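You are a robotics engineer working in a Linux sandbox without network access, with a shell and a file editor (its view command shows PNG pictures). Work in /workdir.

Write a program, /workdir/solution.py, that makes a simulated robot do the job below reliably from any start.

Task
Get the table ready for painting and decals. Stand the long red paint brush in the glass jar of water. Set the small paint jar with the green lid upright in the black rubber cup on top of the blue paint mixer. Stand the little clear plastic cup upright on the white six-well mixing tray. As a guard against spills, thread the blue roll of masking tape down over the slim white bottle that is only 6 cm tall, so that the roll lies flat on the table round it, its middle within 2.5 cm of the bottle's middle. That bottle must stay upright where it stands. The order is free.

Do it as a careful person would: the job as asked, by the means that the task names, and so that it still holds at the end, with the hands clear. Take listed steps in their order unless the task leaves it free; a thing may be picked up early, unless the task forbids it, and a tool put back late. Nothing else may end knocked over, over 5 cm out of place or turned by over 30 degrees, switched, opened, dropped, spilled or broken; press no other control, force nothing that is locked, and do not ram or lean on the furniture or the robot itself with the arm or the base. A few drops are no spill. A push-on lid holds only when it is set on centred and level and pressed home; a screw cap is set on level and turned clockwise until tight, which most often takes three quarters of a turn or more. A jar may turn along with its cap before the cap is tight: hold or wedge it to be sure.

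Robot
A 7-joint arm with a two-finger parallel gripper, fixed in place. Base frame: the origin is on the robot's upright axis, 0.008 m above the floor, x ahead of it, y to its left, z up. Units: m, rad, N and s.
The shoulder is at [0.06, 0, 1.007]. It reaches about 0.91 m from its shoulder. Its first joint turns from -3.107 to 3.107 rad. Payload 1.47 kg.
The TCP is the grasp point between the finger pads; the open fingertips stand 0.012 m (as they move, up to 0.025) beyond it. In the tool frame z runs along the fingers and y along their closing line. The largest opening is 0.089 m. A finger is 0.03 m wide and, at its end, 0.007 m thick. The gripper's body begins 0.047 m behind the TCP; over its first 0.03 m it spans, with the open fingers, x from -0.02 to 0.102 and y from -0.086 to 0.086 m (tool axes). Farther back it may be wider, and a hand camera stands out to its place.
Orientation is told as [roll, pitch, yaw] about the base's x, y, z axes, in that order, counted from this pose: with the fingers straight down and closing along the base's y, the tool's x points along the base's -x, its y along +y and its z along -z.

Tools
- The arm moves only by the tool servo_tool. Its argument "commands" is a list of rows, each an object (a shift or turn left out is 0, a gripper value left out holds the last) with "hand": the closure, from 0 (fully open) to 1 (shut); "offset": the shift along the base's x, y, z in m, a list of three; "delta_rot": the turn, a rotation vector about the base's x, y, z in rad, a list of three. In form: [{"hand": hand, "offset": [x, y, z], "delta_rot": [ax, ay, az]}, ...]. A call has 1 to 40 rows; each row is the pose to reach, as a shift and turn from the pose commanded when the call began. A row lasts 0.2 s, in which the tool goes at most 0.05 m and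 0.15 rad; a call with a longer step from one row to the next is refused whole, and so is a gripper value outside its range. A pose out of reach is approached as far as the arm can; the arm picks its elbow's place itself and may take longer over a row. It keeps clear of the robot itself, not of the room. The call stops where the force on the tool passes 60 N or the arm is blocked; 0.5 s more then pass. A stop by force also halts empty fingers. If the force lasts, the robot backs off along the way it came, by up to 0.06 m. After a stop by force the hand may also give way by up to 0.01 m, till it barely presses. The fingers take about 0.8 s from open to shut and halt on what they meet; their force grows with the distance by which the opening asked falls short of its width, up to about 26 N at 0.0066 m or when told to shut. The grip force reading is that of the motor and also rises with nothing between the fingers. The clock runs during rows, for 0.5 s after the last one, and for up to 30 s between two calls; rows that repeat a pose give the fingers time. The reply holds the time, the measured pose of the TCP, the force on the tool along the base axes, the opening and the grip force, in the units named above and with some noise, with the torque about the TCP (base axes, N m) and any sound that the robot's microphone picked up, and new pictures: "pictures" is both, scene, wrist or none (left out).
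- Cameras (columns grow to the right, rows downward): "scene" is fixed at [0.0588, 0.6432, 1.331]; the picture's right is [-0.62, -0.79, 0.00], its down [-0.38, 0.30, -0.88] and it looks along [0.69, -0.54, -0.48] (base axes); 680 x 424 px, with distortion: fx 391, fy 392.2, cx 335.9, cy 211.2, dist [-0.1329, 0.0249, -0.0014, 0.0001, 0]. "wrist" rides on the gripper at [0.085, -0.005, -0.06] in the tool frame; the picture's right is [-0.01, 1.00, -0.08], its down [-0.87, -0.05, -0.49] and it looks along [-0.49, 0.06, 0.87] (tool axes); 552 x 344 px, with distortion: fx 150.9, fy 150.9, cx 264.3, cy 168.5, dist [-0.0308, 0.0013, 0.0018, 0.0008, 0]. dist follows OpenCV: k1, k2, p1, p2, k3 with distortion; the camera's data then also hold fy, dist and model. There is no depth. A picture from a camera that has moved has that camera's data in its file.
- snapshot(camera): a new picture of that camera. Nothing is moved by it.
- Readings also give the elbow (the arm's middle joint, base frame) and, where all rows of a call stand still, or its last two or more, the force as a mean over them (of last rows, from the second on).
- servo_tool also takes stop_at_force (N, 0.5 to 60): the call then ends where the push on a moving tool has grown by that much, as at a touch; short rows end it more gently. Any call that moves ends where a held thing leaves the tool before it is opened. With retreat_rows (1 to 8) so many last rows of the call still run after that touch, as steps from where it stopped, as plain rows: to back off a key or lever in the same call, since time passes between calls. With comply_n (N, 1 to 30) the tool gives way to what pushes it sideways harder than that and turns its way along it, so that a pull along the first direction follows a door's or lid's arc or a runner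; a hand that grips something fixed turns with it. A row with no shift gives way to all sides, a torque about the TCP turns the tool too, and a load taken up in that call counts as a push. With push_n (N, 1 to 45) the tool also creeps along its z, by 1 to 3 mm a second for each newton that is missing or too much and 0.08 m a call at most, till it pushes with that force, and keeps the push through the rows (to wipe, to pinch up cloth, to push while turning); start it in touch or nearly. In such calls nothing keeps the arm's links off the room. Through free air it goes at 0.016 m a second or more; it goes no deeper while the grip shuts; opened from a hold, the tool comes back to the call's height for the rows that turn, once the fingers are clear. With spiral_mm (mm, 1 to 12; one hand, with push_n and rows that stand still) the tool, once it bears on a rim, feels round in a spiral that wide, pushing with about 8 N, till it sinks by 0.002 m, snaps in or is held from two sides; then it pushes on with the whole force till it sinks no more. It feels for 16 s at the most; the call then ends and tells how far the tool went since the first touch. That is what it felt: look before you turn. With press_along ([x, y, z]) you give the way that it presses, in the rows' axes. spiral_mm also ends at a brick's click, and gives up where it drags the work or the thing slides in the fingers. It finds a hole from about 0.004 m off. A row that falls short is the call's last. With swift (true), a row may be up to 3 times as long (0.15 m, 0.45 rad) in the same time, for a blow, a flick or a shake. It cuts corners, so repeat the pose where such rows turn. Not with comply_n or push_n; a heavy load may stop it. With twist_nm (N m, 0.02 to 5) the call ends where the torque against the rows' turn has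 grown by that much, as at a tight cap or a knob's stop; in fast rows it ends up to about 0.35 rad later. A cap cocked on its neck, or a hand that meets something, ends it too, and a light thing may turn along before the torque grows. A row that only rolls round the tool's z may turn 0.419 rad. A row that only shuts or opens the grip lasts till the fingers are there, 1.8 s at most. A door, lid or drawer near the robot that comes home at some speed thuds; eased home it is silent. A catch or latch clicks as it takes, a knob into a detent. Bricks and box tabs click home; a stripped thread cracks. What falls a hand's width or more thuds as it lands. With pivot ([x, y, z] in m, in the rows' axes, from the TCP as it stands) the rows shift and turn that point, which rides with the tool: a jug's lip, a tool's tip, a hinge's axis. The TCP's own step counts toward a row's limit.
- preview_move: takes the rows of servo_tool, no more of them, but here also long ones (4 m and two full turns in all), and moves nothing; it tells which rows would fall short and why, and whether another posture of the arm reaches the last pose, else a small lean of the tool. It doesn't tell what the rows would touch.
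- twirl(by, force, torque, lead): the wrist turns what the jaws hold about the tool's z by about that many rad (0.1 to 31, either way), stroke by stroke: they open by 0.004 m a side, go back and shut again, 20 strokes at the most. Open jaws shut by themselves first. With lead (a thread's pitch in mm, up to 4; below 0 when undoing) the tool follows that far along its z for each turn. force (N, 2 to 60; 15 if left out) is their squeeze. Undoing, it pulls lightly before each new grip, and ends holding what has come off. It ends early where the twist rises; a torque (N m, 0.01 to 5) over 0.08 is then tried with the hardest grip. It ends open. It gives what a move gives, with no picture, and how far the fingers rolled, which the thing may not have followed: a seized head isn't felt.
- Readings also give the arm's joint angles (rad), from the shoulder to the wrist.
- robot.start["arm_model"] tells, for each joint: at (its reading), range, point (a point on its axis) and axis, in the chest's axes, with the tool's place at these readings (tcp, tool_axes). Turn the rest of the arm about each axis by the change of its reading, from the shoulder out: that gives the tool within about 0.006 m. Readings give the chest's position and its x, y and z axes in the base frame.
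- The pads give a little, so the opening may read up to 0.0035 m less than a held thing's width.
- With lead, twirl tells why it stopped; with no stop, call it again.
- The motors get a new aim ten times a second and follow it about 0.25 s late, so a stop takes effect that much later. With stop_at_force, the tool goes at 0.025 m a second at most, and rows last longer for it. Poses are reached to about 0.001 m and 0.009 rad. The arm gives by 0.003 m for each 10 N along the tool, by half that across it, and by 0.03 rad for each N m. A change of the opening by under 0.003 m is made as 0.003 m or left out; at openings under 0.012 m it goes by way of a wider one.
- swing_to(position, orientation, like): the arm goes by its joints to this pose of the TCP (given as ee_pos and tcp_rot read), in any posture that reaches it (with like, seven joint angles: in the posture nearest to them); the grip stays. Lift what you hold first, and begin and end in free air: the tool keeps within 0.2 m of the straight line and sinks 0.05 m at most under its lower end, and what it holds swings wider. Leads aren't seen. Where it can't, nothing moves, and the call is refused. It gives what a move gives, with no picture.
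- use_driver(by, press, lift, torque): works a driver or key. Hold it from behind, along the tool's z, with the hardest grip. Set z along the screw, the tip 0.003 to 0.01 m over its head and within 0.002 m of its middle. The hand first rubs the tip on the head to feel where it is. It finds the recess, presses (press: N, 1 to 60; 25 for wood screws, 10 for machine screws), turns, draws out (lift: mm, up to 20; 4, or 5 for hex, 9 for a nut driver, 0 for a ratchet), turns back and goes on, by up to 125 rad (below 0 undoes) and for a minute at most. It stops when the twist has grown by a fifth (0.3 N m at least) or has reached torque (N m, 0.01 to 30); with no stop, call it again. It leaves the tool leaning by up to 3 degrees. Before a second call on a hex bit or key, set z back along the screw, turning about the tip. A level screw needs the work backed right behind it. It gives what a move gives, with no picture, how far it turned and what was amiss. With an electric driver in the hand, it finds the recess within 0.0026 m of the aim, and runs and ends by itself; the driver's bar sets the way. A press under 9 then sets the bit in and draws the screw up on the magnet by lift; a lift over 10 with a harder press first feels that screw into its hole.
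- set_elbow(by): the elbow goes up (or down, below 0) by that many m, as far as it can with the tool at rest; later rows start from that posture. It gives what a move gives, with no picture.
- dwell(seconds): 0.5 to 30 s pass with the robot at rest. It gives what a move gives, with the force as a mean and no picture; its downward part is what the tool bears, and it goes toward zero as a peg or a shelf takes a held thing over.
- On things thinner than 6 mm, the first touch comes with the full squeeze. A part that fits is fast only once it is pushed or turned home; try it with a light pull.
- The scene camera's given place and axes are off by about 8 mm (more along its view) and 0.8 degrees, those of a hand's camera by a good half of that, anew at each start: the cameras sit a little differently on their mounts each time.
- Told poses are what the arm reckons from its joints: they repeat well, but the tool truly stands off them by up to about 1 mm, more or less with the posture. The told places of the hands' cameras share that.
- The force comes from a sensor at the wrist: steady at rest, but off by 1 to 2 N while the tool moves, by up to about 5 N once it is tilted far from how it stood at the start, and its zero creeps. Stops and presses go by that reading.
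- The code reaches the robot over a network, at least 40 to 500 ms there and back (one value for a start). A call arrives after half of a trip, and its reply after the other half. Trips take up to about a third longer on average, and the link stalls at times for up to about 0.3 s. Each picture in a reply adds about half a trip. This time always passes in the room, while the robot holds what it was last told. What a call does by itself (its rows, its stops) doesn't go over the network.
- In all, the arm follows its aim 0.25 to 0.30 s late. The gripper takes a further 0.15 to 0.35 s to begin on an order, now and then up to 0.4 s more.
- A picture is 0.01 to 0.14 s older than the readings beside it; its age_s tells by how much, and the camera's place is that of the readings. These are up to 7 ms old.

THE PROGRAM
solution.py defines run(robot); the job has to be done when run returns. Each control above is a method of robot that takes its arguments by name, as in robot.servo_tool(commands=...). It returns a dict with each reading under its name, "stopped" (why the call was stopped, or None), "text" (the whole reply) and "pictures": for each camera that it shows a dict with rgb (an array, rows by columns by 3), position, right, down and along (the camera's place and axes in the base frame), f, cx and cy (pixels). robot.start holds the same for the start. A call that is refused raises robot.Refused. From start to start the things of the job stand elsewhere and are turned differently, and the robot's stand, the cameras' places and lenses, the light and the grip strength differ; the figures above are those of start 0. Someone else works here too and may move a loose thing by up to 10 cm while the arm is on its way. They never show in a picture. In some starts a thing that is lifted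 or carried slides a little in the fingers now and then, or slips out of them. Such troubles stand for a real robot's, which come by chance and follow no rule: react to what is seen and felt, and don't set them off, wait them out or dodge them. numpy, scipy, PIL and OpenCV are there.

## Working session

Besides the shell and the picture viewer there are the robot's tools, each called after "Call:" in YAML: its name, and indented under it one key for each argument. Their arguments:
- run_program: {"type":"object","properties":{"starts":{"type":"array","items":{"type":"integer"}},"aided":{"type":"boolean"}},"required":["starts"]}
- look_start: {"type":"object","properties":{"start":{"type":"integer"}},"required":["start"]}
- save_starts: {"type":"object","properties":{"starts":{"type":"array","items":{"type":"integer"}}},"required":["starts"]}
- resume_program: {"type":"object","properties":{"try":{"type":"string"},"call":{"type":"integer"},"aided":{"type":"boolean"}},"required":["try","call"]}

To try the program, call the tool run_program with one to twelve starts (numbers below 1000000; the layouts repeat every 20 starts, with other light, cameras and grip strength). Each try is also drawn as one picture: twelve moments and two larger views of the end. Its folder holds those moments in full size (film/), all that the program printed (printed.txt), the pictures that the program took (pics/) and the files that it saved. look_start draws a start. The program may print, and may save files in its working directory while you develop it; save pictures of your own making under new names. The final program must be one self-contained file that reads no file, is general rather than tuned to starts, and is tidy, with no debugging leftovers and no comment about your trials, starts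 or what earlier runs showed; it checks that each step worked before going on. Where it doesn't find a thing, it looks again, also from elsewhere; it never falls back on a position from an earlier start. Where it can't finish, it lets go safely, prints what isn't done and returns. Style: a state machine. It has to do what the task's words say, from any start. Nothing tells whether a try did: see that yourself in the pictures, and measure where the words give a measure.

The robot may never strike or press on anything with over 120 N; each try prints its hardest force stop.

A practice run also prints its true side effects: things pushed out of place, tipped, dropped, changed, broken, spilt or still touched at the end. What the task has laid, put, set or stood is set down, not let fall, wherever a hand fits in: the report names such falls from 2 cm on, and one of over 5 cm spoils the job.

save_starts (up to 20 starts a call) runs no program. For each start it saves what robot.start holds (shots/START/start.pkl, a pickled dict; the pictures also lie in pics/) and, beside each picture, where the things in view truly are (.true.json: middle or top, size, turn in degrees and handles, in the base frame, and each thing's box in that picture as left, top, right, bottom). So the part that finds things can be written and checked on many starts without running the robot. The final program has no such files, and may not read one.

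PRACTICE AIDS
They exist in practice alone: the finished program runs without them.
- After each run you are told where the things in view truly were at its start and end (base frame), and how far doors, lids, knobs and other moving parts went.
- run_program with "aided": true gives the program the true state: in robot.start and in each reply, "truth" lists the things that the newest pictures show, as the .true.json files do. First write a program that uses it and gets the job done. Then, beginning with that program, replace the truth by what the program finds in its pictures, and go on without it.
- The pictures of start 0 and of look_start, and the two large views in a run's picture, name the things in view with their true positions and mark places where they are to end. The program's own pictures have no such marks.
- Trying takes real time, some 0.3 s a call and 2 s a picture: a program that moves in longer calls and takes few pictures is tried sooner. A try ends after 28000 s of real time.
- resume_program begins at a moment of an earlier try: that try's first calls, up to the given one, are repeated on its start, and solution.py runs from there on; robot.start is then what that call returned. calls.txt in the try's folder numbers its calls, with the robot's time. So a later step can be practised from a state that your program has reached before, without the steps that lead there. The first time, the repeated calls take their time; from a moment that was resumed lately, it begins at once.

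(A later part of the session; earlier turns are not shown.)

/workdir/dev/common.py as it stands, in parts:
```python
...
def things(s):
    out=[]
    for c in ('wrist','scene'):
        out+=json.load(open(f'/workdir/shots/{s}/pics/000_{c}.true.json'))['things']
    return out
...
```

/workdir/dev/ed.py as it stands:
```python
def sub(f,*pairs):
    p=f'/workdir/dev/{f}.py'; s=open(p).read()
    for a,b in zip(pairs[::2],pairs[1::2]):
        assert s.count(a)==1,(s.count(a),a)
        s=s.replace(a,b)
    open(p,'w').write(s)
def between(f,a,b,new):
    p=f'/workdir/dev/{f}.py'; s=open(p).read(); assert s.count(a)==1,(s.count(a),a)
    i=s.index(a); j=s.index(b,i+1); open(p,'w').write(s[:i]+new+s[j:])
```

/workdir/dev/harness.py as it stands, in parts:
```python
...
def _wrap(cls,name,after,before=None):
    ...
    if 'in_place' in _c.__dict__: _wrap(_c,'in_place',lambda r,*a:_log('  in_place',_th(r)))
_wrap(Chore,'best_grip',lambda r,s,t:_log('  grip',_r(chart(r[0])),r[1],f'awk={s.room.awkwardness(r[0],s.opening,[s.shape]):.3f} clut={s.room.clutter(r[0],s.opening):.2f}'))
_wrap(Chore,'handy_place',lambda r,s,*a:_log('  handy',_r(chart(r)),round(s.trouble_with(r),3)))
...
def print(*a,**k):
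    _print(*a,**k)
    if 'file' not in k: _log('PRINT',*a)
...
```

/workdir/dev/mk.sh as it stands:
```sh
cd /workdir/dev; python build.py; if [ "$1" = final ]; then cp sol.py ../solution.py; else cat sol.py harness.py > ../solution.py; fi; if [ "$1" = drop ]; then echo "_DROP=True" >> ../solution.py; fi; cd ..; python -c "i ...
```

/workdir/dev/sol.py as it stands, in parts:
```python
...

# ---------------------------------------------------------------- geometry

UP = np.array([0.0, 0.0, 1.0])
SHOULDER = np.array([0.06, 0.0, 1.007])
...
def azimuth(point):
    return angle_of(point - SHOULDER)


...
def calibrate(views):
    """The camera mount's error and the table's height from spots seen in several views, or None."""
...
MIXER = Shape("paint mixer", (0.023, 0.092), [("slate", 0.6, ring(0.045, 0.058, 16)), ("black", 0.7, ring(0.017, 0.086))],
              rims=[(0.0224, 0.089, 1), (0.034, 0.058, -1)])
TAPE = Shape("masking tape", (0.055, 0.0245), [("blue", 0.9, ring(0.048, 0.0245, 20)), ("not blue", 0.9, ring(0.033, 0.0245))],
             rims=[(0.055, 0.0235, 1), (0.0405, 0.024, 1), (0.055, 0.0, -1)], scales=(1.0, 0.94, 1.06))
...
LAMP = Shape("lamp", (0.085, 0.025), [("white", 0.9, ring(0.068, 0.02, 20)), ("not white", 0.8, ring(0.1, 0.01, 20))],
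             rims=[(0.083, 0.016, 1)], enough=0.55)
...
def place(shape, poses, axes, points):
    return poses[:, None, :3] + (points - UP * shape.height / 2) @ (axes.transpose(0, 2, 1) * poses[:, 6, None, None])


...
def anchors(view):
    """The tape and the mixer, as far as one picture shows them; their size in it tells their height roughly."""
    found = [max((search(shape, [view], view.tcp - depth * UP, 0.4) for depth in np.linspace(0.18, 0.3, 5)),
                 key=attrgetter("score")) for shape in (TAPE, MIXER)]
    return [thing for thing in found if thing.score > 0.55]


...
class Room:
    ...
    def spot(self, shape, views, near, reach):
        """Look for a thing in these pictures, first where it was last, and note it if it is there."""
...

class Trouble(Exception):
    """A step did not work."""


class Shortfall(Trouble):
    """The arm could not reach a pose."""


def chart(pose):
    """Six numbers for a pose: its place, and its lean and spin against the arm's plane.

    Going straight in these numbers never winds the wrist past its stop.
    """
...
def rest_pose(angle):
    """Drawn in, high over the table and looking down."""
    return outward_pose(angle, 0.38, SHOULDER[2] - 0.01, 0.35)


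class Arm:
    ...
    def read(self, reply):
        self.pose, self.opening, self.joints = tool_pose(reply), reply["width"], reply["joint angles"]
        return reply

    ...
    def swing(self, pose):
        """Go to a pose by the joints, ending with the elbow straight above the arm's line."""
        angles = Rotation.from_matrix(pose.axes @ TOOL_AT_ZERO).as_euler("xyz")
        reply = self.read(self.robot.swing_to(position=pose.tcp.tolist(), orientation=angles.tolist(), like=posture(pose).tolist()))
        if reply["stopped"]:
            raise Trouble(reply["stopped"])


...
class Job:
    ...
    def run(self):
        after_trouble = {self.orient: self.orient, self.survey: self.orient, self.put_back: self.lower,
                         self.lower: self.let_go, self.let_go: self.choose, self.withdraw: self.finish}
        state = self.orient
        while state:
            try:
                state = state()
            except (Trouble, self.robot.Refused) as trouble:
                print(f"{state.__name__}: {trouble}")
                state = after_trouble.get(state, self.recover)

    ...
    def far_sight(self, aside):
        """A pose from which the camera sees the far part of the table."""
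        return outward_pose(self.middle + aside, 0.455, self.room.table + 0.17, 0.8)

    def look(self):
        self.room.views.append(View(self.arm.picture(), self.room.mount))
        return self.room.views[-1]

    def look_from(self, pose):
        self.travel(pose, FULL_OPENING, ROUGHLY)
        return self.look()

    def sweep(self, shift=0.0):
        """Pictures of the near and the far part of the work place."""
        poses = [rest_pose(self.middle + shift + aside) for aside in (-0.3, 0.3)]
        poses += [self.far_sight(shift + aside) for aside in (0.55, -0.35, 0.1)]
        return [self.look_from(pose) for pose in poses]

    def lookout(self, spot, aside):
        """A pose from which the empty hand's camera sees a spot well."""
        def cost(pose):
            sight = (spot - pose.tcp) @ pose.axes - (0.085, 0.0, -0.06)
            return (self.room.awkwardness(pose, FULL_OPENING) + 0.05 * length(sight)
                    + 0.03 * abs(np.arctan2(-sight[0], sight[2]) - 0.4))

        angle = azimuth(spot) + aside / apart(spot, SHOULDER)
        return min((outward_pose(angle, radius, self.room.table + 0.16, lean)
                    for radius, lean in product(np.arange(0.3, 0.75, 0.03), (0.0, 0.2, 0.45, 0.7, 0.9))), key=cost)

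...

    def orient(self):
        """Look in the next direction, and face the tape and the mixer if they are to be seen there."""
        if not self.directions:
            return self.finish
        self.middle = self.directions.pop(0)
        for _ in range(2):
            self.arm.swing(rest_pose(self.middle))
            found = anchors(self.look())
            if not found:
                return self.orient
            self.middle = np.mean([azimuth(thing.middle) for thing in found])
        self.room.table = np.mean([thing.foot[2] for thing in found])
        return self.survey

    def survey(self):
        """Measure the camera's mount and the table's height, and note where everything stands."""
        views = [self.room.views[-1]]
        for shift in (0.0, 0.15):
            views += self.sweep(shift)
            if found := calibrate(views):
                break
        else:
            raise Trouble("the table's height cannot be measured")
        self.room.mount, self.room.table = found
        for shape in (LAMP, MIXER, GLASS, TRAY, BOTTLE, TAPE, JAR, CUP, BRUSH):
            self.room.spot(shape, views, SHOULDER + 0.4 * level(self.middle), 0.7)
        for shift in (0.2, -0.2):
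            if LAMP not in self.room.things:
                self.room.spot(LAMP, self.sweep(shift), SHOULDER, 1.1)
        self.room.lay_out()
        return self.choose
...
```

```bash
cd /workdir/dev; cat p_cam.py p_photo.py; cat build.py ed.py common.py; grep -n "def survey" -A32 v012.py
```

```text
def hand_parts(opening):
    """The hand as tapered blocks in the tool frame: two faces (x0, x1, y0, y1, z) for each."""
    half, tip = opening / 2, tip_length(opening)
    parts = []
    for side in (1, -1):
        faces = [(-0.015, 0.015, side * inner, side * outer, z) for inner, outer, z in (
            (half, half + 0.007, tip), (half, half + 0.013, tip - 0.036),
            (half, half + 0.036, tip - 0.058), (0.01, 0.052 + 0.75 * half, -0.065))]
        parts += zip(faces, faces[1:])
    return parts + [
        ((-0.022, 0.022, -0.04, 0.04, -0.044), (-0.04, 0.04, -0.045, 0.045, -0.15)),
        ((0.07, 0.108, -0.022, 0.022, -0.05), (0.05, 0.115, -0.022, 0.022, -0.09)),
        ((-0.065, -0.04, -0.025, 0.025, -0.085), (-0.065, -0.04, -0.025, 0.025, -0.135)),
        ((-0.04, 0.04, -0.04, 0.04, -0.15), (-0.04, 0.04, -0.04, 0.04, -0.29))]


def block_points(faces, step):
    """Points all over the surface of a tapered block."""
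    first, last = np.array(faces)
    counts = [int(np.ceil(span / step)) + 1 for span in (
        max(abs(f[1] - f[0]) for f in faces), max(abs(f[3] - f[2]) for f in faces), abs(last[4] - first[4]))]
    u, v, w = (g.ravel() for g in np.meshgrid(*[np.linspace(0, 1, n) for n in counts]))
    x0, x1, y0, y1, z = (first + np.outer(w, last - first)).T
    points = np.c_[x0 + u * (x1 - x0), y0 + v * (y1 - y0), z]
    return points[(u % 1 == 0) | (v % 1 == 0) | (w % 1 == 0)]


@lru_cache(maxsize=None)
def hand_points(millimetres):
    return np.vstack([block_points(faces, 0.012) for faces in hand_parts(millimetres / 1000)])


class Pose(NamedTuple):
    """A pose of the tool."""

    tcp: np.ndarray
    axes: np.ndarray

    @property
    def heading(self):
        return angle_of(np.cross(UP, self.axes[:, 1]))

    def shifted(self, shift):
        return Pose(self.tcp + shift, self.axes)

    def hand(self, opening):
        return self.tcp + hand_points(round(1000 * opening)) @ self.axes.T


def tool_pose(reply):
    return Pose(np.array(reply["ee_pos"]), Rotation.from_euler("xyz", reply["tcp_rot"]).as_matrix() @ TOOL_AT_ZERO)


# ---------------------------------------------------------------- pictures

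ANY = (-9.0, 9.0, 1.0)
# Ranges (low, high, softness) of brightness, blue-against-red, greenness and green-against-red; see View.tones.
COLOURS = {
    "bare": ((-0.5, 9.0, 0.15), (-0.06, 0.04, 0.04), (-0.03, 0.03, 0.03)),
    "dim": ((-9.0, -0.25, 0.1), (-9.0, 0.14, 0.05)),
    "green": ((-9.0, -0.22, 0.2), (-0.4, 0.02, 0.08), (0.07, 9.0, 0.04), (0.02, 9.0, 0.05)),
    "white": ((-0.55, 9.0, 0.2), (0.03, 0.14, 0.025), (-0.04, 0.025, 0.02)),
    "frosted": ((-0.45, 0.06, 0.1), (0.024, 0.14, 0.018), (-0.04, 0.015, 0.02)),
    "cream": ((-0.7, 0.15, 0.2), (-0.16, 0.0, 0.03), (-0.02, 0.035, 0.02)),
    "teal": ((-0.8, -0.03, 0.1), (0.03, 0.15, 0.03), (0.01, 0.06, 0.025)),
    "black": ((-9.0, -0.85, 0.3), (-0.1, 0.18, 0.1), (-0.06, 0.05, 0.05)),
    "slate": ((-1.2, -0.1, 0.2), (0.2, 0.42, 0.08), (-0.07, 0.03, 0.04)),
    "blue": ((-1.5, -0.2, 0.3), (0.44, 9.0, 0.12), ANY),
    "red": (ANY, (-9.0, -0.14, 0.12), (-9.0, -0.08, 0.065))}


def blur(image, sigma):
    return cv2.GaussianBlur(image, (0, 0), sigma)


def ramp(value, zero, one):
    return np.clip((value - zero) / (one - zero), 0, 1)


def sample(image, pixels):
    """Bilinear samples at an array of pixel places of any shape; 0 outside the image."""
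    flat = pixels.reshape(-1, 2).astype(np.float32)
    padded = np.pad(flat, ((0, -len(flat) % 1024), (0, 0))).reshape(-1, 1024, 2)
    values = cv2.remap(image, padded, None, cv2.INTER_LINEAR).reshape((-1,) + image.shape[2:])
    return values[:len(flat)].reshape(pixels.shape[:-1] + image.shape[2:])


class View:
    """One picture of the wrist camera. mount corrects the camera's told place: a shift and a turn."""

    def __init__(self, reply, mount):
        picture = reply["pictures"]["wrist"]
        self.rgb = np.ascontiguousarray(picture["rgb"], dtype=np.uint8)
        self.focal = np.array([picture["f"], picture.get("fy", picture["f"])])
        self.centre = np.array([picture["cx"], picture["cy"]])
        self.distortion = np.array(picture.get("dist", np.zeros(5)), dtype=float)
        axes = Rotation.from_matrix(np.c_[picture["right"], picture["down"], picture["along"]]).as_matrix()
        self.told = np.array(picture["position"], dtype=float), axes
        self.tcp, self.tool = tool_pose(reply)
        self.opening, self.colours = reply["width"], {}
        self.set_mount(mount)

    def set_mount(self, mount):
        position, axes = self.told
        self.eye, self.axes = position + axes @ mount[:3], axes @ turn(mount[3:])

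    def project(self, points):
        local = (points - self.eye) @ self.axes
        depth = np.maximum(local[..., 2], 1e-4)
        x, y = local[..., 0] / depth, local[..., 1] / depth
        k1, k2, p1, p2, k3 = self.distortion
        limit = 1.6 * np.sum((self.centre / self.focal) ** 2)
        shrink = np.sqrt(limit / np.maximum(x * x + y * y, limit))
        x, y = x * shrink, y * shrink
        r2 = x * x + y * y
        gain = (1 + r2 * (k1 + r2 * (k2 + r2 * k3))) / np.maximum(shrink, 0.2)
        bent = np.stack([x * gain + 2 * p1 * x * y + p2 * (r2 + 2 * x * x),
                         y * gain + 2 * p2 * x * y + p1 * (r2 + 2 * y * y)], axis=-1)
        return bent * self.focal + self.centre

    def sights(self, pixels):
        """Unit lines of sight in the camera's own axes."""
        bent = ((np.asarray(pixels, dtype=float) - self.centre) / self.focal).reshape(-1, 1, 2)
        flat = cv2.undistortPointsIter(bent, np.eye(3), self.distortion, None, None, (cv2.TERM_CRITERIA_COUNT, 30, 0))
        return unit(np.c_[flat.reshape(-1, 2), np.ones(len(flat))])

    def on_level(self, pixels, z):
        """Where the lines of sight meet the horizontal plane at height z."""
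        rays = self.sights(pixels) @ self.axes.T
        return self.eye + rays * ((z - self.eye[2]) / np.minimum(rays[:, 2], -1e-3))[:, None]

    @cached_property
    def unhidden(self):
        """1 where the picture shows the room, 0 on the robot's own hand."""
        mask = np.ones(self.rgb.shape[:2], np.uint8)
        for faces in hand_parts(self.opening)[:7]:
            pixels = self.project(block_points(faces, 0.02) @ self.tool.T + self.tcp)
            cv2.fillConvexPoly(mask, cv2.convexHull(np.int32(np.round(pixels))), 0)
        return cv2.erode(mask, np.ones((7, 7), np.uint8), borderValue=0).astype(np.float32)

#PHOTO

# ---------------------------------------------------------------- calibration

def finger_outline(opening):
    """Points on the outline of one fingertip (tool frame), with the ways along it and out of it."""
    half, tip, run = opening / 2, tip_length(opening), np.linspace(0, 1, 8)[:, None]
    edges = (((0.015, half + 0.0066, tip - 0.005), (0.015, half + 0.0066, tip - 0.013), (0, 1, 0)),
             ((0.015, half + 0.003, tip - 0.0012), (0.015, half + 0.005, tip - 0.0012), (0, 0, 1)),
             ((0.010, half, tip), (-0.010, half, tip), (0, -1, 0)),
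             ((-0.0155, half, tip - 0.006), (-0.0155, half, tip - 0.026), (0, -1, 0)))
    points = np.vstack([np.array(a) + run * np.subtract(b, a) for a, b, _ in edges])
    along = np.repeat([unit(np.subtract(b, a)) for a, b, _ in edges], len(run), axis=0)
    return points, along, np.repeat([outward for _, _, outward in edges], len(run), axis=0)


def finger_edges(views):
    """Outline points of both fingertips, where the pictures show them, and the outline's normals there."""
    view = views[0]
    grey = blur(np.max([other.rgb.mean(axis=2) for other in views], axis=0).astype(np.float32), 0.7)
    shifts = np.mgrid[-24:25, -24:25].reshape(2, -1).T * view.focal[0] / 160
    steps = np.linspace(-3, 3, 61)
    found = []
    for side in (1, -1):
        points, along, outward = (part * (1, side, 1) for part in finger_outline(view.opening))
        pixels, ahead, outside = (view.project((points + 0.001 * way) @ view.tool.T + view.tcp)
                                  for way in (0, along, outward))
        normals = unit(ahead - pixels)[:, ::-1] * (1, -1)
        normals *= np.sign(np.sum(normals * (outside - pixels), axis=1))[:, None]

        def rise(places):
            return sample(grey, places + normals) - sample(grey, places - normals)

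        pixels = pixels + shifts[np.argmax(np.sqrt(np.maximum(rise(pixels + shifts[:, None]), 0)).sum(axis=1))]
        profile = rise(pixels + steps[:, None, None] * normals)
        weight = np.maximum(profile - 0.7 * profile.max(axis=0), 1e-6)
        clear = profile.max(axis=0) > 12
        found.append((points[clear], (pixels + normals * (steps @ weight / weight.sum(axis=0))[:, None])[clear],
                      normals[clear]))
    return [np.concatenate(part) for part in zip(*found)]


def landmarks(view):
    """Corner-like spots of a picture, found after redrawing it as if seen straight from above."""
    size, scale = 600, 200.0
    across = (np.arange(size) - size / 2) / scale
    ground = np.stack([*np.meshgrid(across, across), -np.ones((size, size))], axis=-1)
    pixels = view.project(view.eye + ground)
    grey = np.log(cv2.cvtColor(view.rgb, cv2.COLOR_RGB2GRAY) + np.float32(20))
    plan = np.uint8(np.clip(sample(128 + 170 * (grey - blur(grey, 12)), pixels), 0, 255))
    mask = cv2.erode(np.uint8(sample(view.unhidden, pixels) > 0.99), np.ones((13, 13), np.uint8))
    keys, descriptors = cv2.SIFT_create(1500, contrastThreshold=0.02).detectAndCompute(plan, mask)
    if len(keys) < 10:
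        return None
    return view.sights(sample(np.float32(pixels), np.array([key.pt for key in keys]))), descriptors


def triangulate(first, second, sights_first, sights_second):
    """Points seen in both views, and by what angle their two lines of sight miss each other."""
    a, b, base = sights_first @ first.axes.T, sights_second @ second.axes.T, second.eye - first.eye
    normal = np.cross(a, b)
    square = np.maximum(np.sum(normal ** 2, axis=1), 1e-9)
    along_a, along_b = (np.sum(np.cross(base, ray) * normal, axis=1) / square for ray in (b, a))
    points = (first.eye + a * along_a[:, None] + second.eye + b * along_b[:, None]) / 2
    return points, normal @ base / np.hypot(length(np.cross(base, a)), length(np.cross(base, b)))


def tamed(errors):
    """Errors rescaled so that outliers count for little in a sum of squares."""
    return np.sign(errors) * np.sqrt(np.log1p(errors ** 2))


def calibrate(views):
    """The camera mount's error and the table's height from spots seen in several views, or None."""
    marked = [(view, marks) for view in views if (marks := landmarks(view))]
    pairs = []
    for (first, (sights_a, keys_a)), (second, (sights_b, keys_b)) in combinations(marked, 2):
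        matches = np.array([(best.queryIdx, best.trainIdx) for best, rival in cv2.BFMatcher().knnMatch(keys_a, keys_b, k=2)
                            if best.distance < 0.75 * rival.distance])
        if len(matches) < 8 or length(first.eye - second.eye) < 0.05:
            continue
        sights_a, sights_b = sights_a[matches[:, 0]], sights_b[matches[:, 1]]
        points, miss = triangulate(first, second, sights_a, sights_b)
        good = (np.abs(miss) < 0.035) & (length(points - first.eye) < 0.7) & (points[:, 2] < first.eye[2] - 0.08)
        if good.sum() >= 8:
            pairs.append((first, second, sights_a[good], sights_b[good]))
    count = sum(len(pair[2]) for pair in pairs)
    outline, seen, normals = finger_edges(views)
    if count < 30 or len(outline) < 48:
        return None
    outline = outline @ views[0].tool.T + views[0].tcp

    def misfit(mount):
        for view in views:
            view.set_mount(mount)
        misses = np.concatenate([triangulate(*pair)[1] for pair in pairs])
        gaps = np.sum((views[0].project(outline) - seen) * normals, axis=1)
        return np.r_[tamed(misses / 0.002) * np.sqrt(60 / count), tamed(gaps / 0.5), mount[:3] / 0.004, mount[3:] / 0.006]

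    mount = optimize.least_squares(misfit, np.zeros(6), x_scale=0.005).x
    misfit(mount)
    points, miss = (np.concatenate(part) for part in zip(*[triangulate(*pair) for pair in pairs]))
    heights = points[np.abs(miss) < 0.003, 2]
    table = np.median(heights)
    for band in (0.02, 0.008, 0.004):
        table = np.median(heights[np.abs(heights - table) <= band])
    return mount, table


    @cached_property
    def tones(self):
        """Logarithmic brightness, blue-against-red and greenness, each relative to the bare table."""
        red, green, blue = np.log(blur(self.rgb.astype(np.float32), 0.7) + 8).transpose(2, 0, 1)
        tones = np.dstack([(red + green + blue) / 3, blue - red, green - (red + blue) / 2])
        rows, columns = np.nonzero(self.unhidden[::6, ::6])
        downward = (self.sights(6 * np.c_[columns, rows]) @ self.axes[2]) < -0.5
        picks = tones[::6, ::6][rows[downward], columns[downward]]
        tones -= np.median(picks[picks[:, 0] > np.percentile(picks[:, 0], 90) - 0.35], axis=0)
        coarse, mask = (cv2.resize(image, None, fx=0.25, fy=0.25, interpolation=cv2.INTER_AREA)
                        for image in (tones, self.unhidden))
        drift = 0.0
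        for tolerance in (0.05, 0.03, 0.02):
            weight = mask * np.exp(-np.sum(((coarse - drift) / np.float32([0.4, tolerance, tolerance])) ** 2, axis=2))
            drift = blur(coarse * weight[..., None], 10) / (blur(weight, 10)[..., None] + 0.02)
        tones -= cv2.resize(drift, tones.shape[1::-1])
        return tones

    @cached_property
    def edges(self):
        """Edge direction as a doubled angle, with the mask: blurred, levelled to at most 1, and with sharp peaks."""
        tones = np.dstack([self.tones[..., 0], 1.5 * blur(self.tones[..., 1:], 0.8)])
        dx, dy = (cv2.Scharr(tones, -1, *order, scale=1 / 32) for order in ((1, 0), (0, 1)))
        power = np.sum(dx * dx + dy * dy, axis=2)
        doubled = np.dstack([np.sum(dx * dx - dy * dy, axis=2), np.sum(2 * dx * dy, axis=2)])
        grain = np.percentile(power[tones[..., 0] > -0.3], 35)
        floor = (4 * grain + 0.006 ** 2) * np.exp(-2 * np.minimum(tones[..., 0], 0))
        levelled, sharp = (doubled / ((power + floor) ** exponent)[..., None] for exponent in (1.0, 0.7))
        return [np.dstack([field * self.unhidden[..., None], self.unhidden]) for field in (blur(levelled, 1.5), levelled, sharp)]

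    def colour(self, name):
        """From 0 to 1, how well each pixel fits a colour."""
        if name not in self.colours:
            fit, (bright, bluish, greenish) = self.unhidden, cv2.split(self.tones)
            for tone, (low, high, softness) in zip((bright, bluish, greenish, greenish + bluish / 2), COLOURS[name]):
                fit = fit * ramp(tone, low - softness, low) * ramp(tone, high + softness, high)
            self.colours[name] = fit
        return self.colours[name]
import os
def build(parts):
    s=''.join(open(f'/workdir/dev/p_{p}.py').read() for p in parts if os.path.exists(f'/workdir/dev/p_{p}.py'))
    if os.path.exists('/workdir/dev/p_photo.py'): s=s.replace('#PHOTO\n',open('/workdir/dev/p_photo.py').read())
    return s
SRC=build(['head','geo','cam','see','room','arm','job'])
open('/workdir/dev/sol.py','w').write(SRC)
def sub(f,*pairs):
    p=f'/workdir/dev/{f}.py'; s=open(p).read()
    for a,b in zip(pairs[::2],pairs[1::2]):
        assert s.count(a)==1,(s.count(a),a)
        s=s.replace(a,b)
    open(p,'w').write(s)
def between(f,a,b,new):
    p=f'/workdir/dev/{f}.py'; s=open(p).read(); assert s.count(a)==1,(s.count(a),a)
    i=s.index(a); j=s.index(b,i+1); open(p,'w').write(s[:i]+new+s[j:])
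import pickle, json, numpy as np, cv2
def load(s):
    st=pickle.load(open(f'/workdir/shots/{s}/start.pkl','rb'))
    tr={}
    for c in ('wrist','scene'):
        for t in json.load(open(f'/workdir/shots/{s}/pics/000_{c}.true.json'))['things']:
            tr[t['name']]=t
    return st,tr
def save(name,rgb): cv2.imwrite('/workdir/view/'+name, rgb[:,:,::-1] if rgb.ndim==3 else rgb)
def grid(ims,n):
    ims=list(ims)
    while len(ims)%n: ims.append(np.zeros_like(ims[0]))
    return np.vstack([np.hstack(ims[i:i+n]) for i in range(0,len(ims),n)])
def things(s):
    out=[]
    for c in ('wrist','scene'):
        out+=json.load(open(f'/workdir/shots/{s}/pics/000_{c}.true.json'))['things']
    return out
def load(s):
    st=pickle.load(open(f'/workdir/shots/{s}/start.pkl','rb'))
    tr={}
    for t in things(s): tr.setdefault(t['name'],t)
    return st,tr
def proj(p,X):
    X=np.atleast_2d(X); R=np.array([p['right'],p['down'],p['along']]); c=(X-np.array(p['position']))@R.T
    x=c[:,0]/c[:,2]; y=c[:,1]/c[:,2]; k1,k2,p1,p2,k3=p['dist']; r=x*x+y*y; g=1+k1*r+k2*r*r+k3*r**3
    return np.c_[p['f']*(x*g+2*p1*x*y+p2*(r+2*x*x))+p['cx'],p['fy']*(y*g+p1*(r+2*y*y)+2*p2*x*y)+p['cy']]
def frame(tr):
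    m=tr['rubber cup of the mixer']; a=np.radians(m['yaw'])
    R=np.array([[np.cos(a),-np.sin(a),0],[np.sin(a),np.cos(a),0],[0,0,1]]); o=np.array(m['top'])-[0,0,0.083]
    return R,o
def circ(c,r,n=40):
    a=np.linspace(0,2*np.pi,n); return np.array(c)+np.c_[r*np.cos(a),r*np.sin(a),0*a]
import glob, os
def pic(path):
    p=json.load(open(path[:-4]+'.json')); p['rgb']=cv2.imread(path)[:,:,::-1].copy(); return p
def pics(run,cam='wrist'):
    return sorted(glob.glob(f'/workdir/runs/{run}/pics/*_{cam}.png'))
def run_views(run):
    """list of (log entry, picture dict) for wrist pictures, start first"""
    P=[pic(p) for p in pics(run)]
    L=[json.loads(l) for l in open(f'/workdir/runs/{run}/log.jsonl')]
    out=[];i=0
    for e in L:
        if 'wrist' not in e['cam']: continue
        for j in range(i,len(P)):
            if np.allclose(P[j]['position']+[P[j]['age_s']],e['cam']['wrist'],atol=2e-4): out.append((e,P[j])); i=j+1; break
    s=int(run.split('start')[1])
    if os.path.exists(f'/workdir/shots/{s}') and out[0][0]['t']==0: out[0][1]['rgb']=load(s)[0]['pictures']['wrist']['rgb']
    return out
RUNS=['004_start0']+[f'005_start{s}' for s in (1,2,5,7,9,11,12,13,15)]
def reply(e,p): return dict(e,pictures={'wrist':p})
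NAMES={'JAR':'paint jar','CUP':'mixing cup','BOTTLE':'decal solution bottle','GLASS':'rinsing jar','MIXER':'rubber cup of the mixer','TAPE':'masking tape','TRAY':'six-well mixing tray'}
def true_thing(sol,key,t,z0):
    c=t.get('centre',t.get('top')); z=t['foot_top_z'][0] if 'foot_top_z' in t else z0
    return sol.Thing(getattr(sol,key),[c[0],c[1],z],sol.turn(sol.UP*np.radians(t['yaw'])),t['size'][0]/.11 if key=='TAPE' else 1.)
def overlay(v,things,size=220,pad=1.5):
    th=things[0]; P,S=th.shape.outline(((v.eye-th.foot)@th.axes/th.scale)[None]); uv=v.project(th.foot+th.scale*P[0]@th.axes.T)
    c=(uv.max(0)+uv.min(0))/2; h=(uv.max(0)-uv.min(0)).max()*pad/2; k=size/(2*h)
    im=cv2.warpAffine(v.rgb,np.array([[k,0,size/2-k*c[0]],[0,k,size/2-k*c[1]]]),(size,size),flags=cv2.INTER_CUBIC); im=np.uint8(255*(im/max(im.max(),1))**.75)
    for th,col in zip(things,[(255,0,0),(0,255,0),(255,255,0)]):
        P,S=th.shape.outline(((v.eye-th.foot)@th.axes/th.scale)[None]); uv=v.project(th.foot+th.scale*P[0]@th.axes.T)
        for q in ((uv-c)*k+size/2)[np.abs(S[0]).sum(1)>0]: cv2.circle(im,(int(round(q[0])),int(round(q[1]))),1,col,-1)
    return im
def views(sol,run,tag=''):
    out=[]; RV=run_views(run); mount=np.array(RV[-1][0]['mount'])
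    for e,p in RV:
        if e['tag'] and tag in e['tag']:
            v=sol.View(reply(e,p),mount); v.e=e; v.table=RV[-1][0]['table']; out.append(v)
    return out
def small(im,w=345): return cv2.resize(im,(w,w*344//552),interpolation=cv2.INTER_AREA)
def truth(v,n):
    T=[t for t in v.e['truth'] if t['name']==n]
    return T[0] if T else None
1093:    def survey(self):
1094-        self.arm.swing(rest_pose(self.middle))
1095-        views = []
1096-        for asides in ((0.0, -0.4, 0.4), (0.85, 0.2, -0.2, -0.85), (-1.3, -0.6, 0.6, 1.2)):
1097-            views += [self.look_from(rest_pose(self.middle + aside)) for aside in asides]
1098-            if found := calibrate(views):
1099-                self.room.mount, self.room.table = found
1100-                anchors = [thing for shape in (TAPE, MIXER) if (thing := self.room.spot(shape, views, SHOULDER, 0.8))]
1101-                if anchors:
1102-                    break
1103-        else:
1104-            raise Trouble("the work place is not to be seen")
1105-        self.middle = np.mean([azimuth(thing.middle) for thing in anchors])
1106-        views = sorted(views, key=lambda view: abs(azimuth(view.tcp) - self.middle))[:2] + self.sweep()
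1107-        self.room.mount, self.room.table = calibrate(views) or found
1108-        for shape in (LAMP, MIXER, GLASS, TRAY, BOTTLE, TAPE, JAR, CUP, BRUSH):
1109-            self.room.spot(shape, views, SHOULDER + 0.4 * level(self.middle), 0.7)
1110-        for shift in (0.2, -0.2):
1111-            if LAMP not in self.room.things:
1112-                self.room.spot(LAMP, self.sweep(shift), SHOULDER, 1.1)
1113-        return self.choose
1114-
1115-    def choose(self):
1116-        waiting = [chore for chore in self.chores if not chore.done and chore.attempts < self.MOST_ATTEMPTS]
1117-        if not waiting:
1118-            return self.withdraw
1119-        self.chore = min(waiting, key=lambda chore: chore.attempts // 3)
1120-        self.chore.attempts += 1
1121-        if abs(self.arm.joints[2]) > 0.3 or abs(self.arm.joints[4]) > 1.0:
1122-            self.travel(rest_pose(self.middle))
1123-            self.arm.swing(rest_pose(self.middle))
1124-        return self.locate
1125-
```

```bash
cd /workdir/dev; python - <<'E'
from ed import *
sub('p_room','"""The tape and the mixer, as far as one picture shows them; their size in it tells their height roughly."""','"""The tape and the mixer, as far as one picture shows them while the table\'s height is not known yet."""',
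 'thing.score > 0.55]','thing.score > 0.6]')
between('p_job','    def sweep(self, shift=0.0):','    def lookout(','''    def glance(self, angle):
        """A picture from the rest pose, which is safe while nothing is known of the table."""
        self.arm.swing(rest_pose(angle))
        return self.look()

    def look_far(self, shift=0.0):
        return [self.look_from(self.far_sight(shift + aside)) for aside in (0.55, -0.35, 0.1)]

    def sweep(self, shift):
        """Pictures of the near and the far part of the work place."""
        return [self.look_from(rest_pose(self.middle + shift + aside)) for aside in (-0.3, 0.3)] + self.look_far(shift)

''')
between('p_job','    def orient(self):','        for shape in (LAMP, MIXER','''    def orient(self):
        """Look in the next direction, and face the tape and the mixer if they are to be seen there."""
        if not self.directions:
            return self.finish
        self.middle = self.directions.pop(0)
        for _ in range(2):
            found = anchors(self.glance(self.middle))
            if not found:
                return self.orient
            self.middle = np.mean([azimuth(thing.middle) for thing in found])
        return self.measure

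    def measure(self):
        """Measure the camera's mount and the table's height; at that height the tape and the mixer have their right size."""
        room, views = self.room, [self.glance(self.middle + aside) for aside in (-0.35, 0.0, 0.35)]
        room.mount, room.table = calibrate(views)
        room.things.clear()
        found = [room.spot(shape, views, SHOULDER, 0.8) for shape in (TAPE, MIXER)]
        found = [thing for thing in found if thing and abs(thing.scale - 1) < 0.15]
        if not found:
            raise Trouble("this is not the work place")
        self.middle = np.mean([azimuth(thing.middle) for thing in found])
        return self.survey

    def survey(self):
        """Note where everything stands."""
        views = list(self.room.views)[-3:] + self.look_far()
        self.room.mount, self.room.table = calibrate(views)
        self.room.things.clear()
''')
sub('p_job','''        after_trouble = {self.orient: self.orient, self.survey: self.orient, self.put_back: self.lower,
                         self.lower: self.let_go, self.let_go: self.choose, self.withdraw: self.finish}''',
'''        after_trouble = {self.orient: self.orient, self.measure: self.orient, self.survey: self.orient,
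                         self.put_back: self.lower, self.lower: self.let_go, self.let_go: self.choose, self.withdraw: self.finish}''')
sub('p_cam','''from spots seen in several views, or None."""''','''from spots seen in several views."""''',
'''    if count < 30 or len(outline) < 48:
        return None''','''    if count < 30 or len(outline) < 48:
        raise Trouble("the table's height cannot be measured")''')
sub('p_arm','''class Trouble(Exception):
    """A step did not work."""


class Shortfall(Trouble):
    """The arm could not reach a pose."""


''','')
sub('p_geo','''
# ---------------------------------------------------------------- geometry
''','''

class Trouble(Exception):
    """A step did not work."""


class Shortfall(Trouble):
    """The arm could not reach a pose."""


# ---------------------------------------------------------------- geometry
''') if '- geometry' in open('p_geo.py').read() else print('geometry header elsewhere')
sub('harness',"_wrap(Chore,'best_grip',lambda r,s,t:","_wrap(Chore,'best_grip',lambda r,s,*a:")
E
sh mk.sh; head -30 sol.py; grep -h calibrate ../runs/01[0-6]*/out.txt | grep -c None;  grep -h calibrate ../runs/01[0-6]*/out.txt | wc -l
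```

```text
1386 dev/sol.py
from collections import deque
from functools import cached_property, lru_cache
from itertools import combinations, pairwise, product
from operator import attrgetter, itemgetter
from typing import NamedTuple

import cv2
import numpy as np
from scipy import ndimage, optimize
from scipy.spatial import cKDTree
from scipy.spatial.transform import Rotation

# ---------------------------------------------------------------- geometry

UP = np.array([0.0, 0.0, 1.0])
SHOULDER = np.array([0.06, 0.0, 1.007])
TOOL_AT_ZERO = np.diag([-1.0, 1.0, -1.0])
CAMERA_AHEAD = np.diag([1.0, -1.0, -1.0])
FULL_OPENING = 0.089
NEAREST, FARTHEST = 0.18, 0.86  # how far from the shoulder things are looked for


def turn(vector):
    return Rotation.from_rotvec(vector).as_matrix()


def turn_between(old, new):
    return Rotation.from_matrix(new @ old.T).as_rotvec()


4
117Traceback (most recent call last):
  File "<stdin>", line 64, in <module>
  File "/workdir/dev/ed.py", line 4, in sub
    assert s.count(a)==1,(s.count(a),a)
           ^^^^^^^^^^^^^
AssertionError: (0, '\n# ---------------------------------------------------------------- geometry\n')
```

```bash
cd /workdir/dev; python - <<'E'
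from ed import *
s=open('p_geo.py').read()
open('p_geo.py','w').write('''
class Trouble(Exception):
    """A step did not work."""


class Shortfall(Trouble):
    """The arm could not reach a pose."""


'''+s)
sub('harness',"_wrap(Chore,'best_grip',lambda r,s,t:","_wrap(Chore,'best_grip',lambda r,s,*a:")
E
grep -c "ndimage\.\|cKDTree(" sol.py
sh mk.sh; head -24 sol.py; grep -A12 "calibrate None" ../runs/01[0-6]*/out.txt | grep -v "#" | cut -c1-200
```

```text
0
1395 dev/sol.py
from collections import deque
from functools import cached_property, lru_cache
from itertools import combinations, pairwise, product
from operator import attrgetter, itemgetter
from typing import NamedTuple

import cv2
import numpy as np
from scipy import ndimage, optimize
from scipy.spatial import cKDTree
from scipy.spatial.transform import Rotation


class Trouble(Exception):
    """A step did not work."""


class Shortfall(Trouble):
    """The arm could not reach a pose."""


# ---------------------------------------------------------------- geometry

UP = np.array([0.0, 0.0, 1.0])
../runs/010_start3/out.txt:  calibrate None
../runs/010_start3/out.txt-  calibrate ([-3.3, 3.6, 2.1, -1.6, 2.2, 4.3], 0.7697)
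../runs/010_start3/out.txt-  spot  masking tape s=0.96 m=[0.4661, 0.2799, 0.782] tilt=0 yaw=0 sc=1.05 ERR=[0.0, -1.0, 2.0] ttilt=0
../runs/010_start3/out.txt-  spot  paint mixer s=0.69 m=[0.6766, 0.0511, 0.8157] tilt=0 yaw=0 sc=1.00
--
../runs/011_start15/out.txt:  calibrate None
../runs/011_start15/out.txt-  calibrate ([1.3, 1.1, -3.1, -2.5, 5.8, 4.2], 0.7677)
../runs/011_start15/out.txt-  spot  masking tape s=0.97 m=[0.4345, -0.1723, 0.7799] tilt=0 yaw=0 sc=1.02 ERR=[-1.0, -0.0, 1.0] ttilt=0
../runs/011_start15/out.txt-  spot  paint mixer s=0.81 m=[0.3925, -0.4794, 0.8137] tilt=0 yaw=0 sc=1.00
--
../runs/011_start3/out.txt:  calibrate None
../runs/011_start3/out.txt-  calibrate ([-3.2, 3.7, 1.8, -0.7, 3.0, 5.0], 0.7701)
../runs/011_start3/out.txt-  spot  masking tape s=0.97 m=[0.4664, 0.279, 0.7824] tilt=0 yaw=0 sc=1.05 ERR=[0.0, -2.0, 2.0] ttilt=0
../runs/011_start3/out.txt-  spot  paint mixer s=0.81 m=[0.6766, 0.0505, 0.8161] tilt=0 yaw=0 sc=1.00
--
../runs/016_start41/out.txt:  calibrate None
../runs/016_start41/out.txt-  calibrate ([1.7, -0.9, -0.0, -3.5, -3.7, 5.0], 0.7933)
../runs/016_start41/out.txt-     weak masking tape s=0.34 m=[0.4955, 0.1816, 0.8055] tilt=0 yaw=0 sc=0.93 ERR=[-0.0, -14.0, 30.0] ttilt=0
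../runs/016_start41/out.txt-  spot masking tape None
../runs/016_start41/out.txt-  spot paint mixer None
```

```bash
cd /workdir/dev; python - <<'E'
from ed import *
sub('p_head','from scipy import ndimage, optimize\nfrom scipy.spatial import cKDTree\n','from scipy import optimize\n')
sub('p_cam','''from spots seen in several views."""''','''from spots seen in several views, or None."""''',
'''        raise Trouble("the table's height cannot be measured")''','''        return None''')
sub('p_job','''        room, views = self.room, [self.glance(self.middle + aside) for aside in (-0.35, 0.0, 0.35)]
        room.mount, room.table = calibrate(views)
''','''        room, views = self.room, []
        for asides in ((0.0, -0.35, 0.35), (0.6, -0.5, -0.15, 0.2)):
            views += [self.glance(self.middle + aside) for aside in asides]
            if measured := calibrate(views):
                break
        else:
            raise Trouble("the table's height cannot be measured")
        room.mount, room.table = measured
''','''        self.room.mount, self.room.table = calibrate(views)
''','''        if measured := calibrate(views):
            self.room.mount, self.room.table = measured
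''')
E
sh mk.sh
```

```text
1401 dev/sol.py
```

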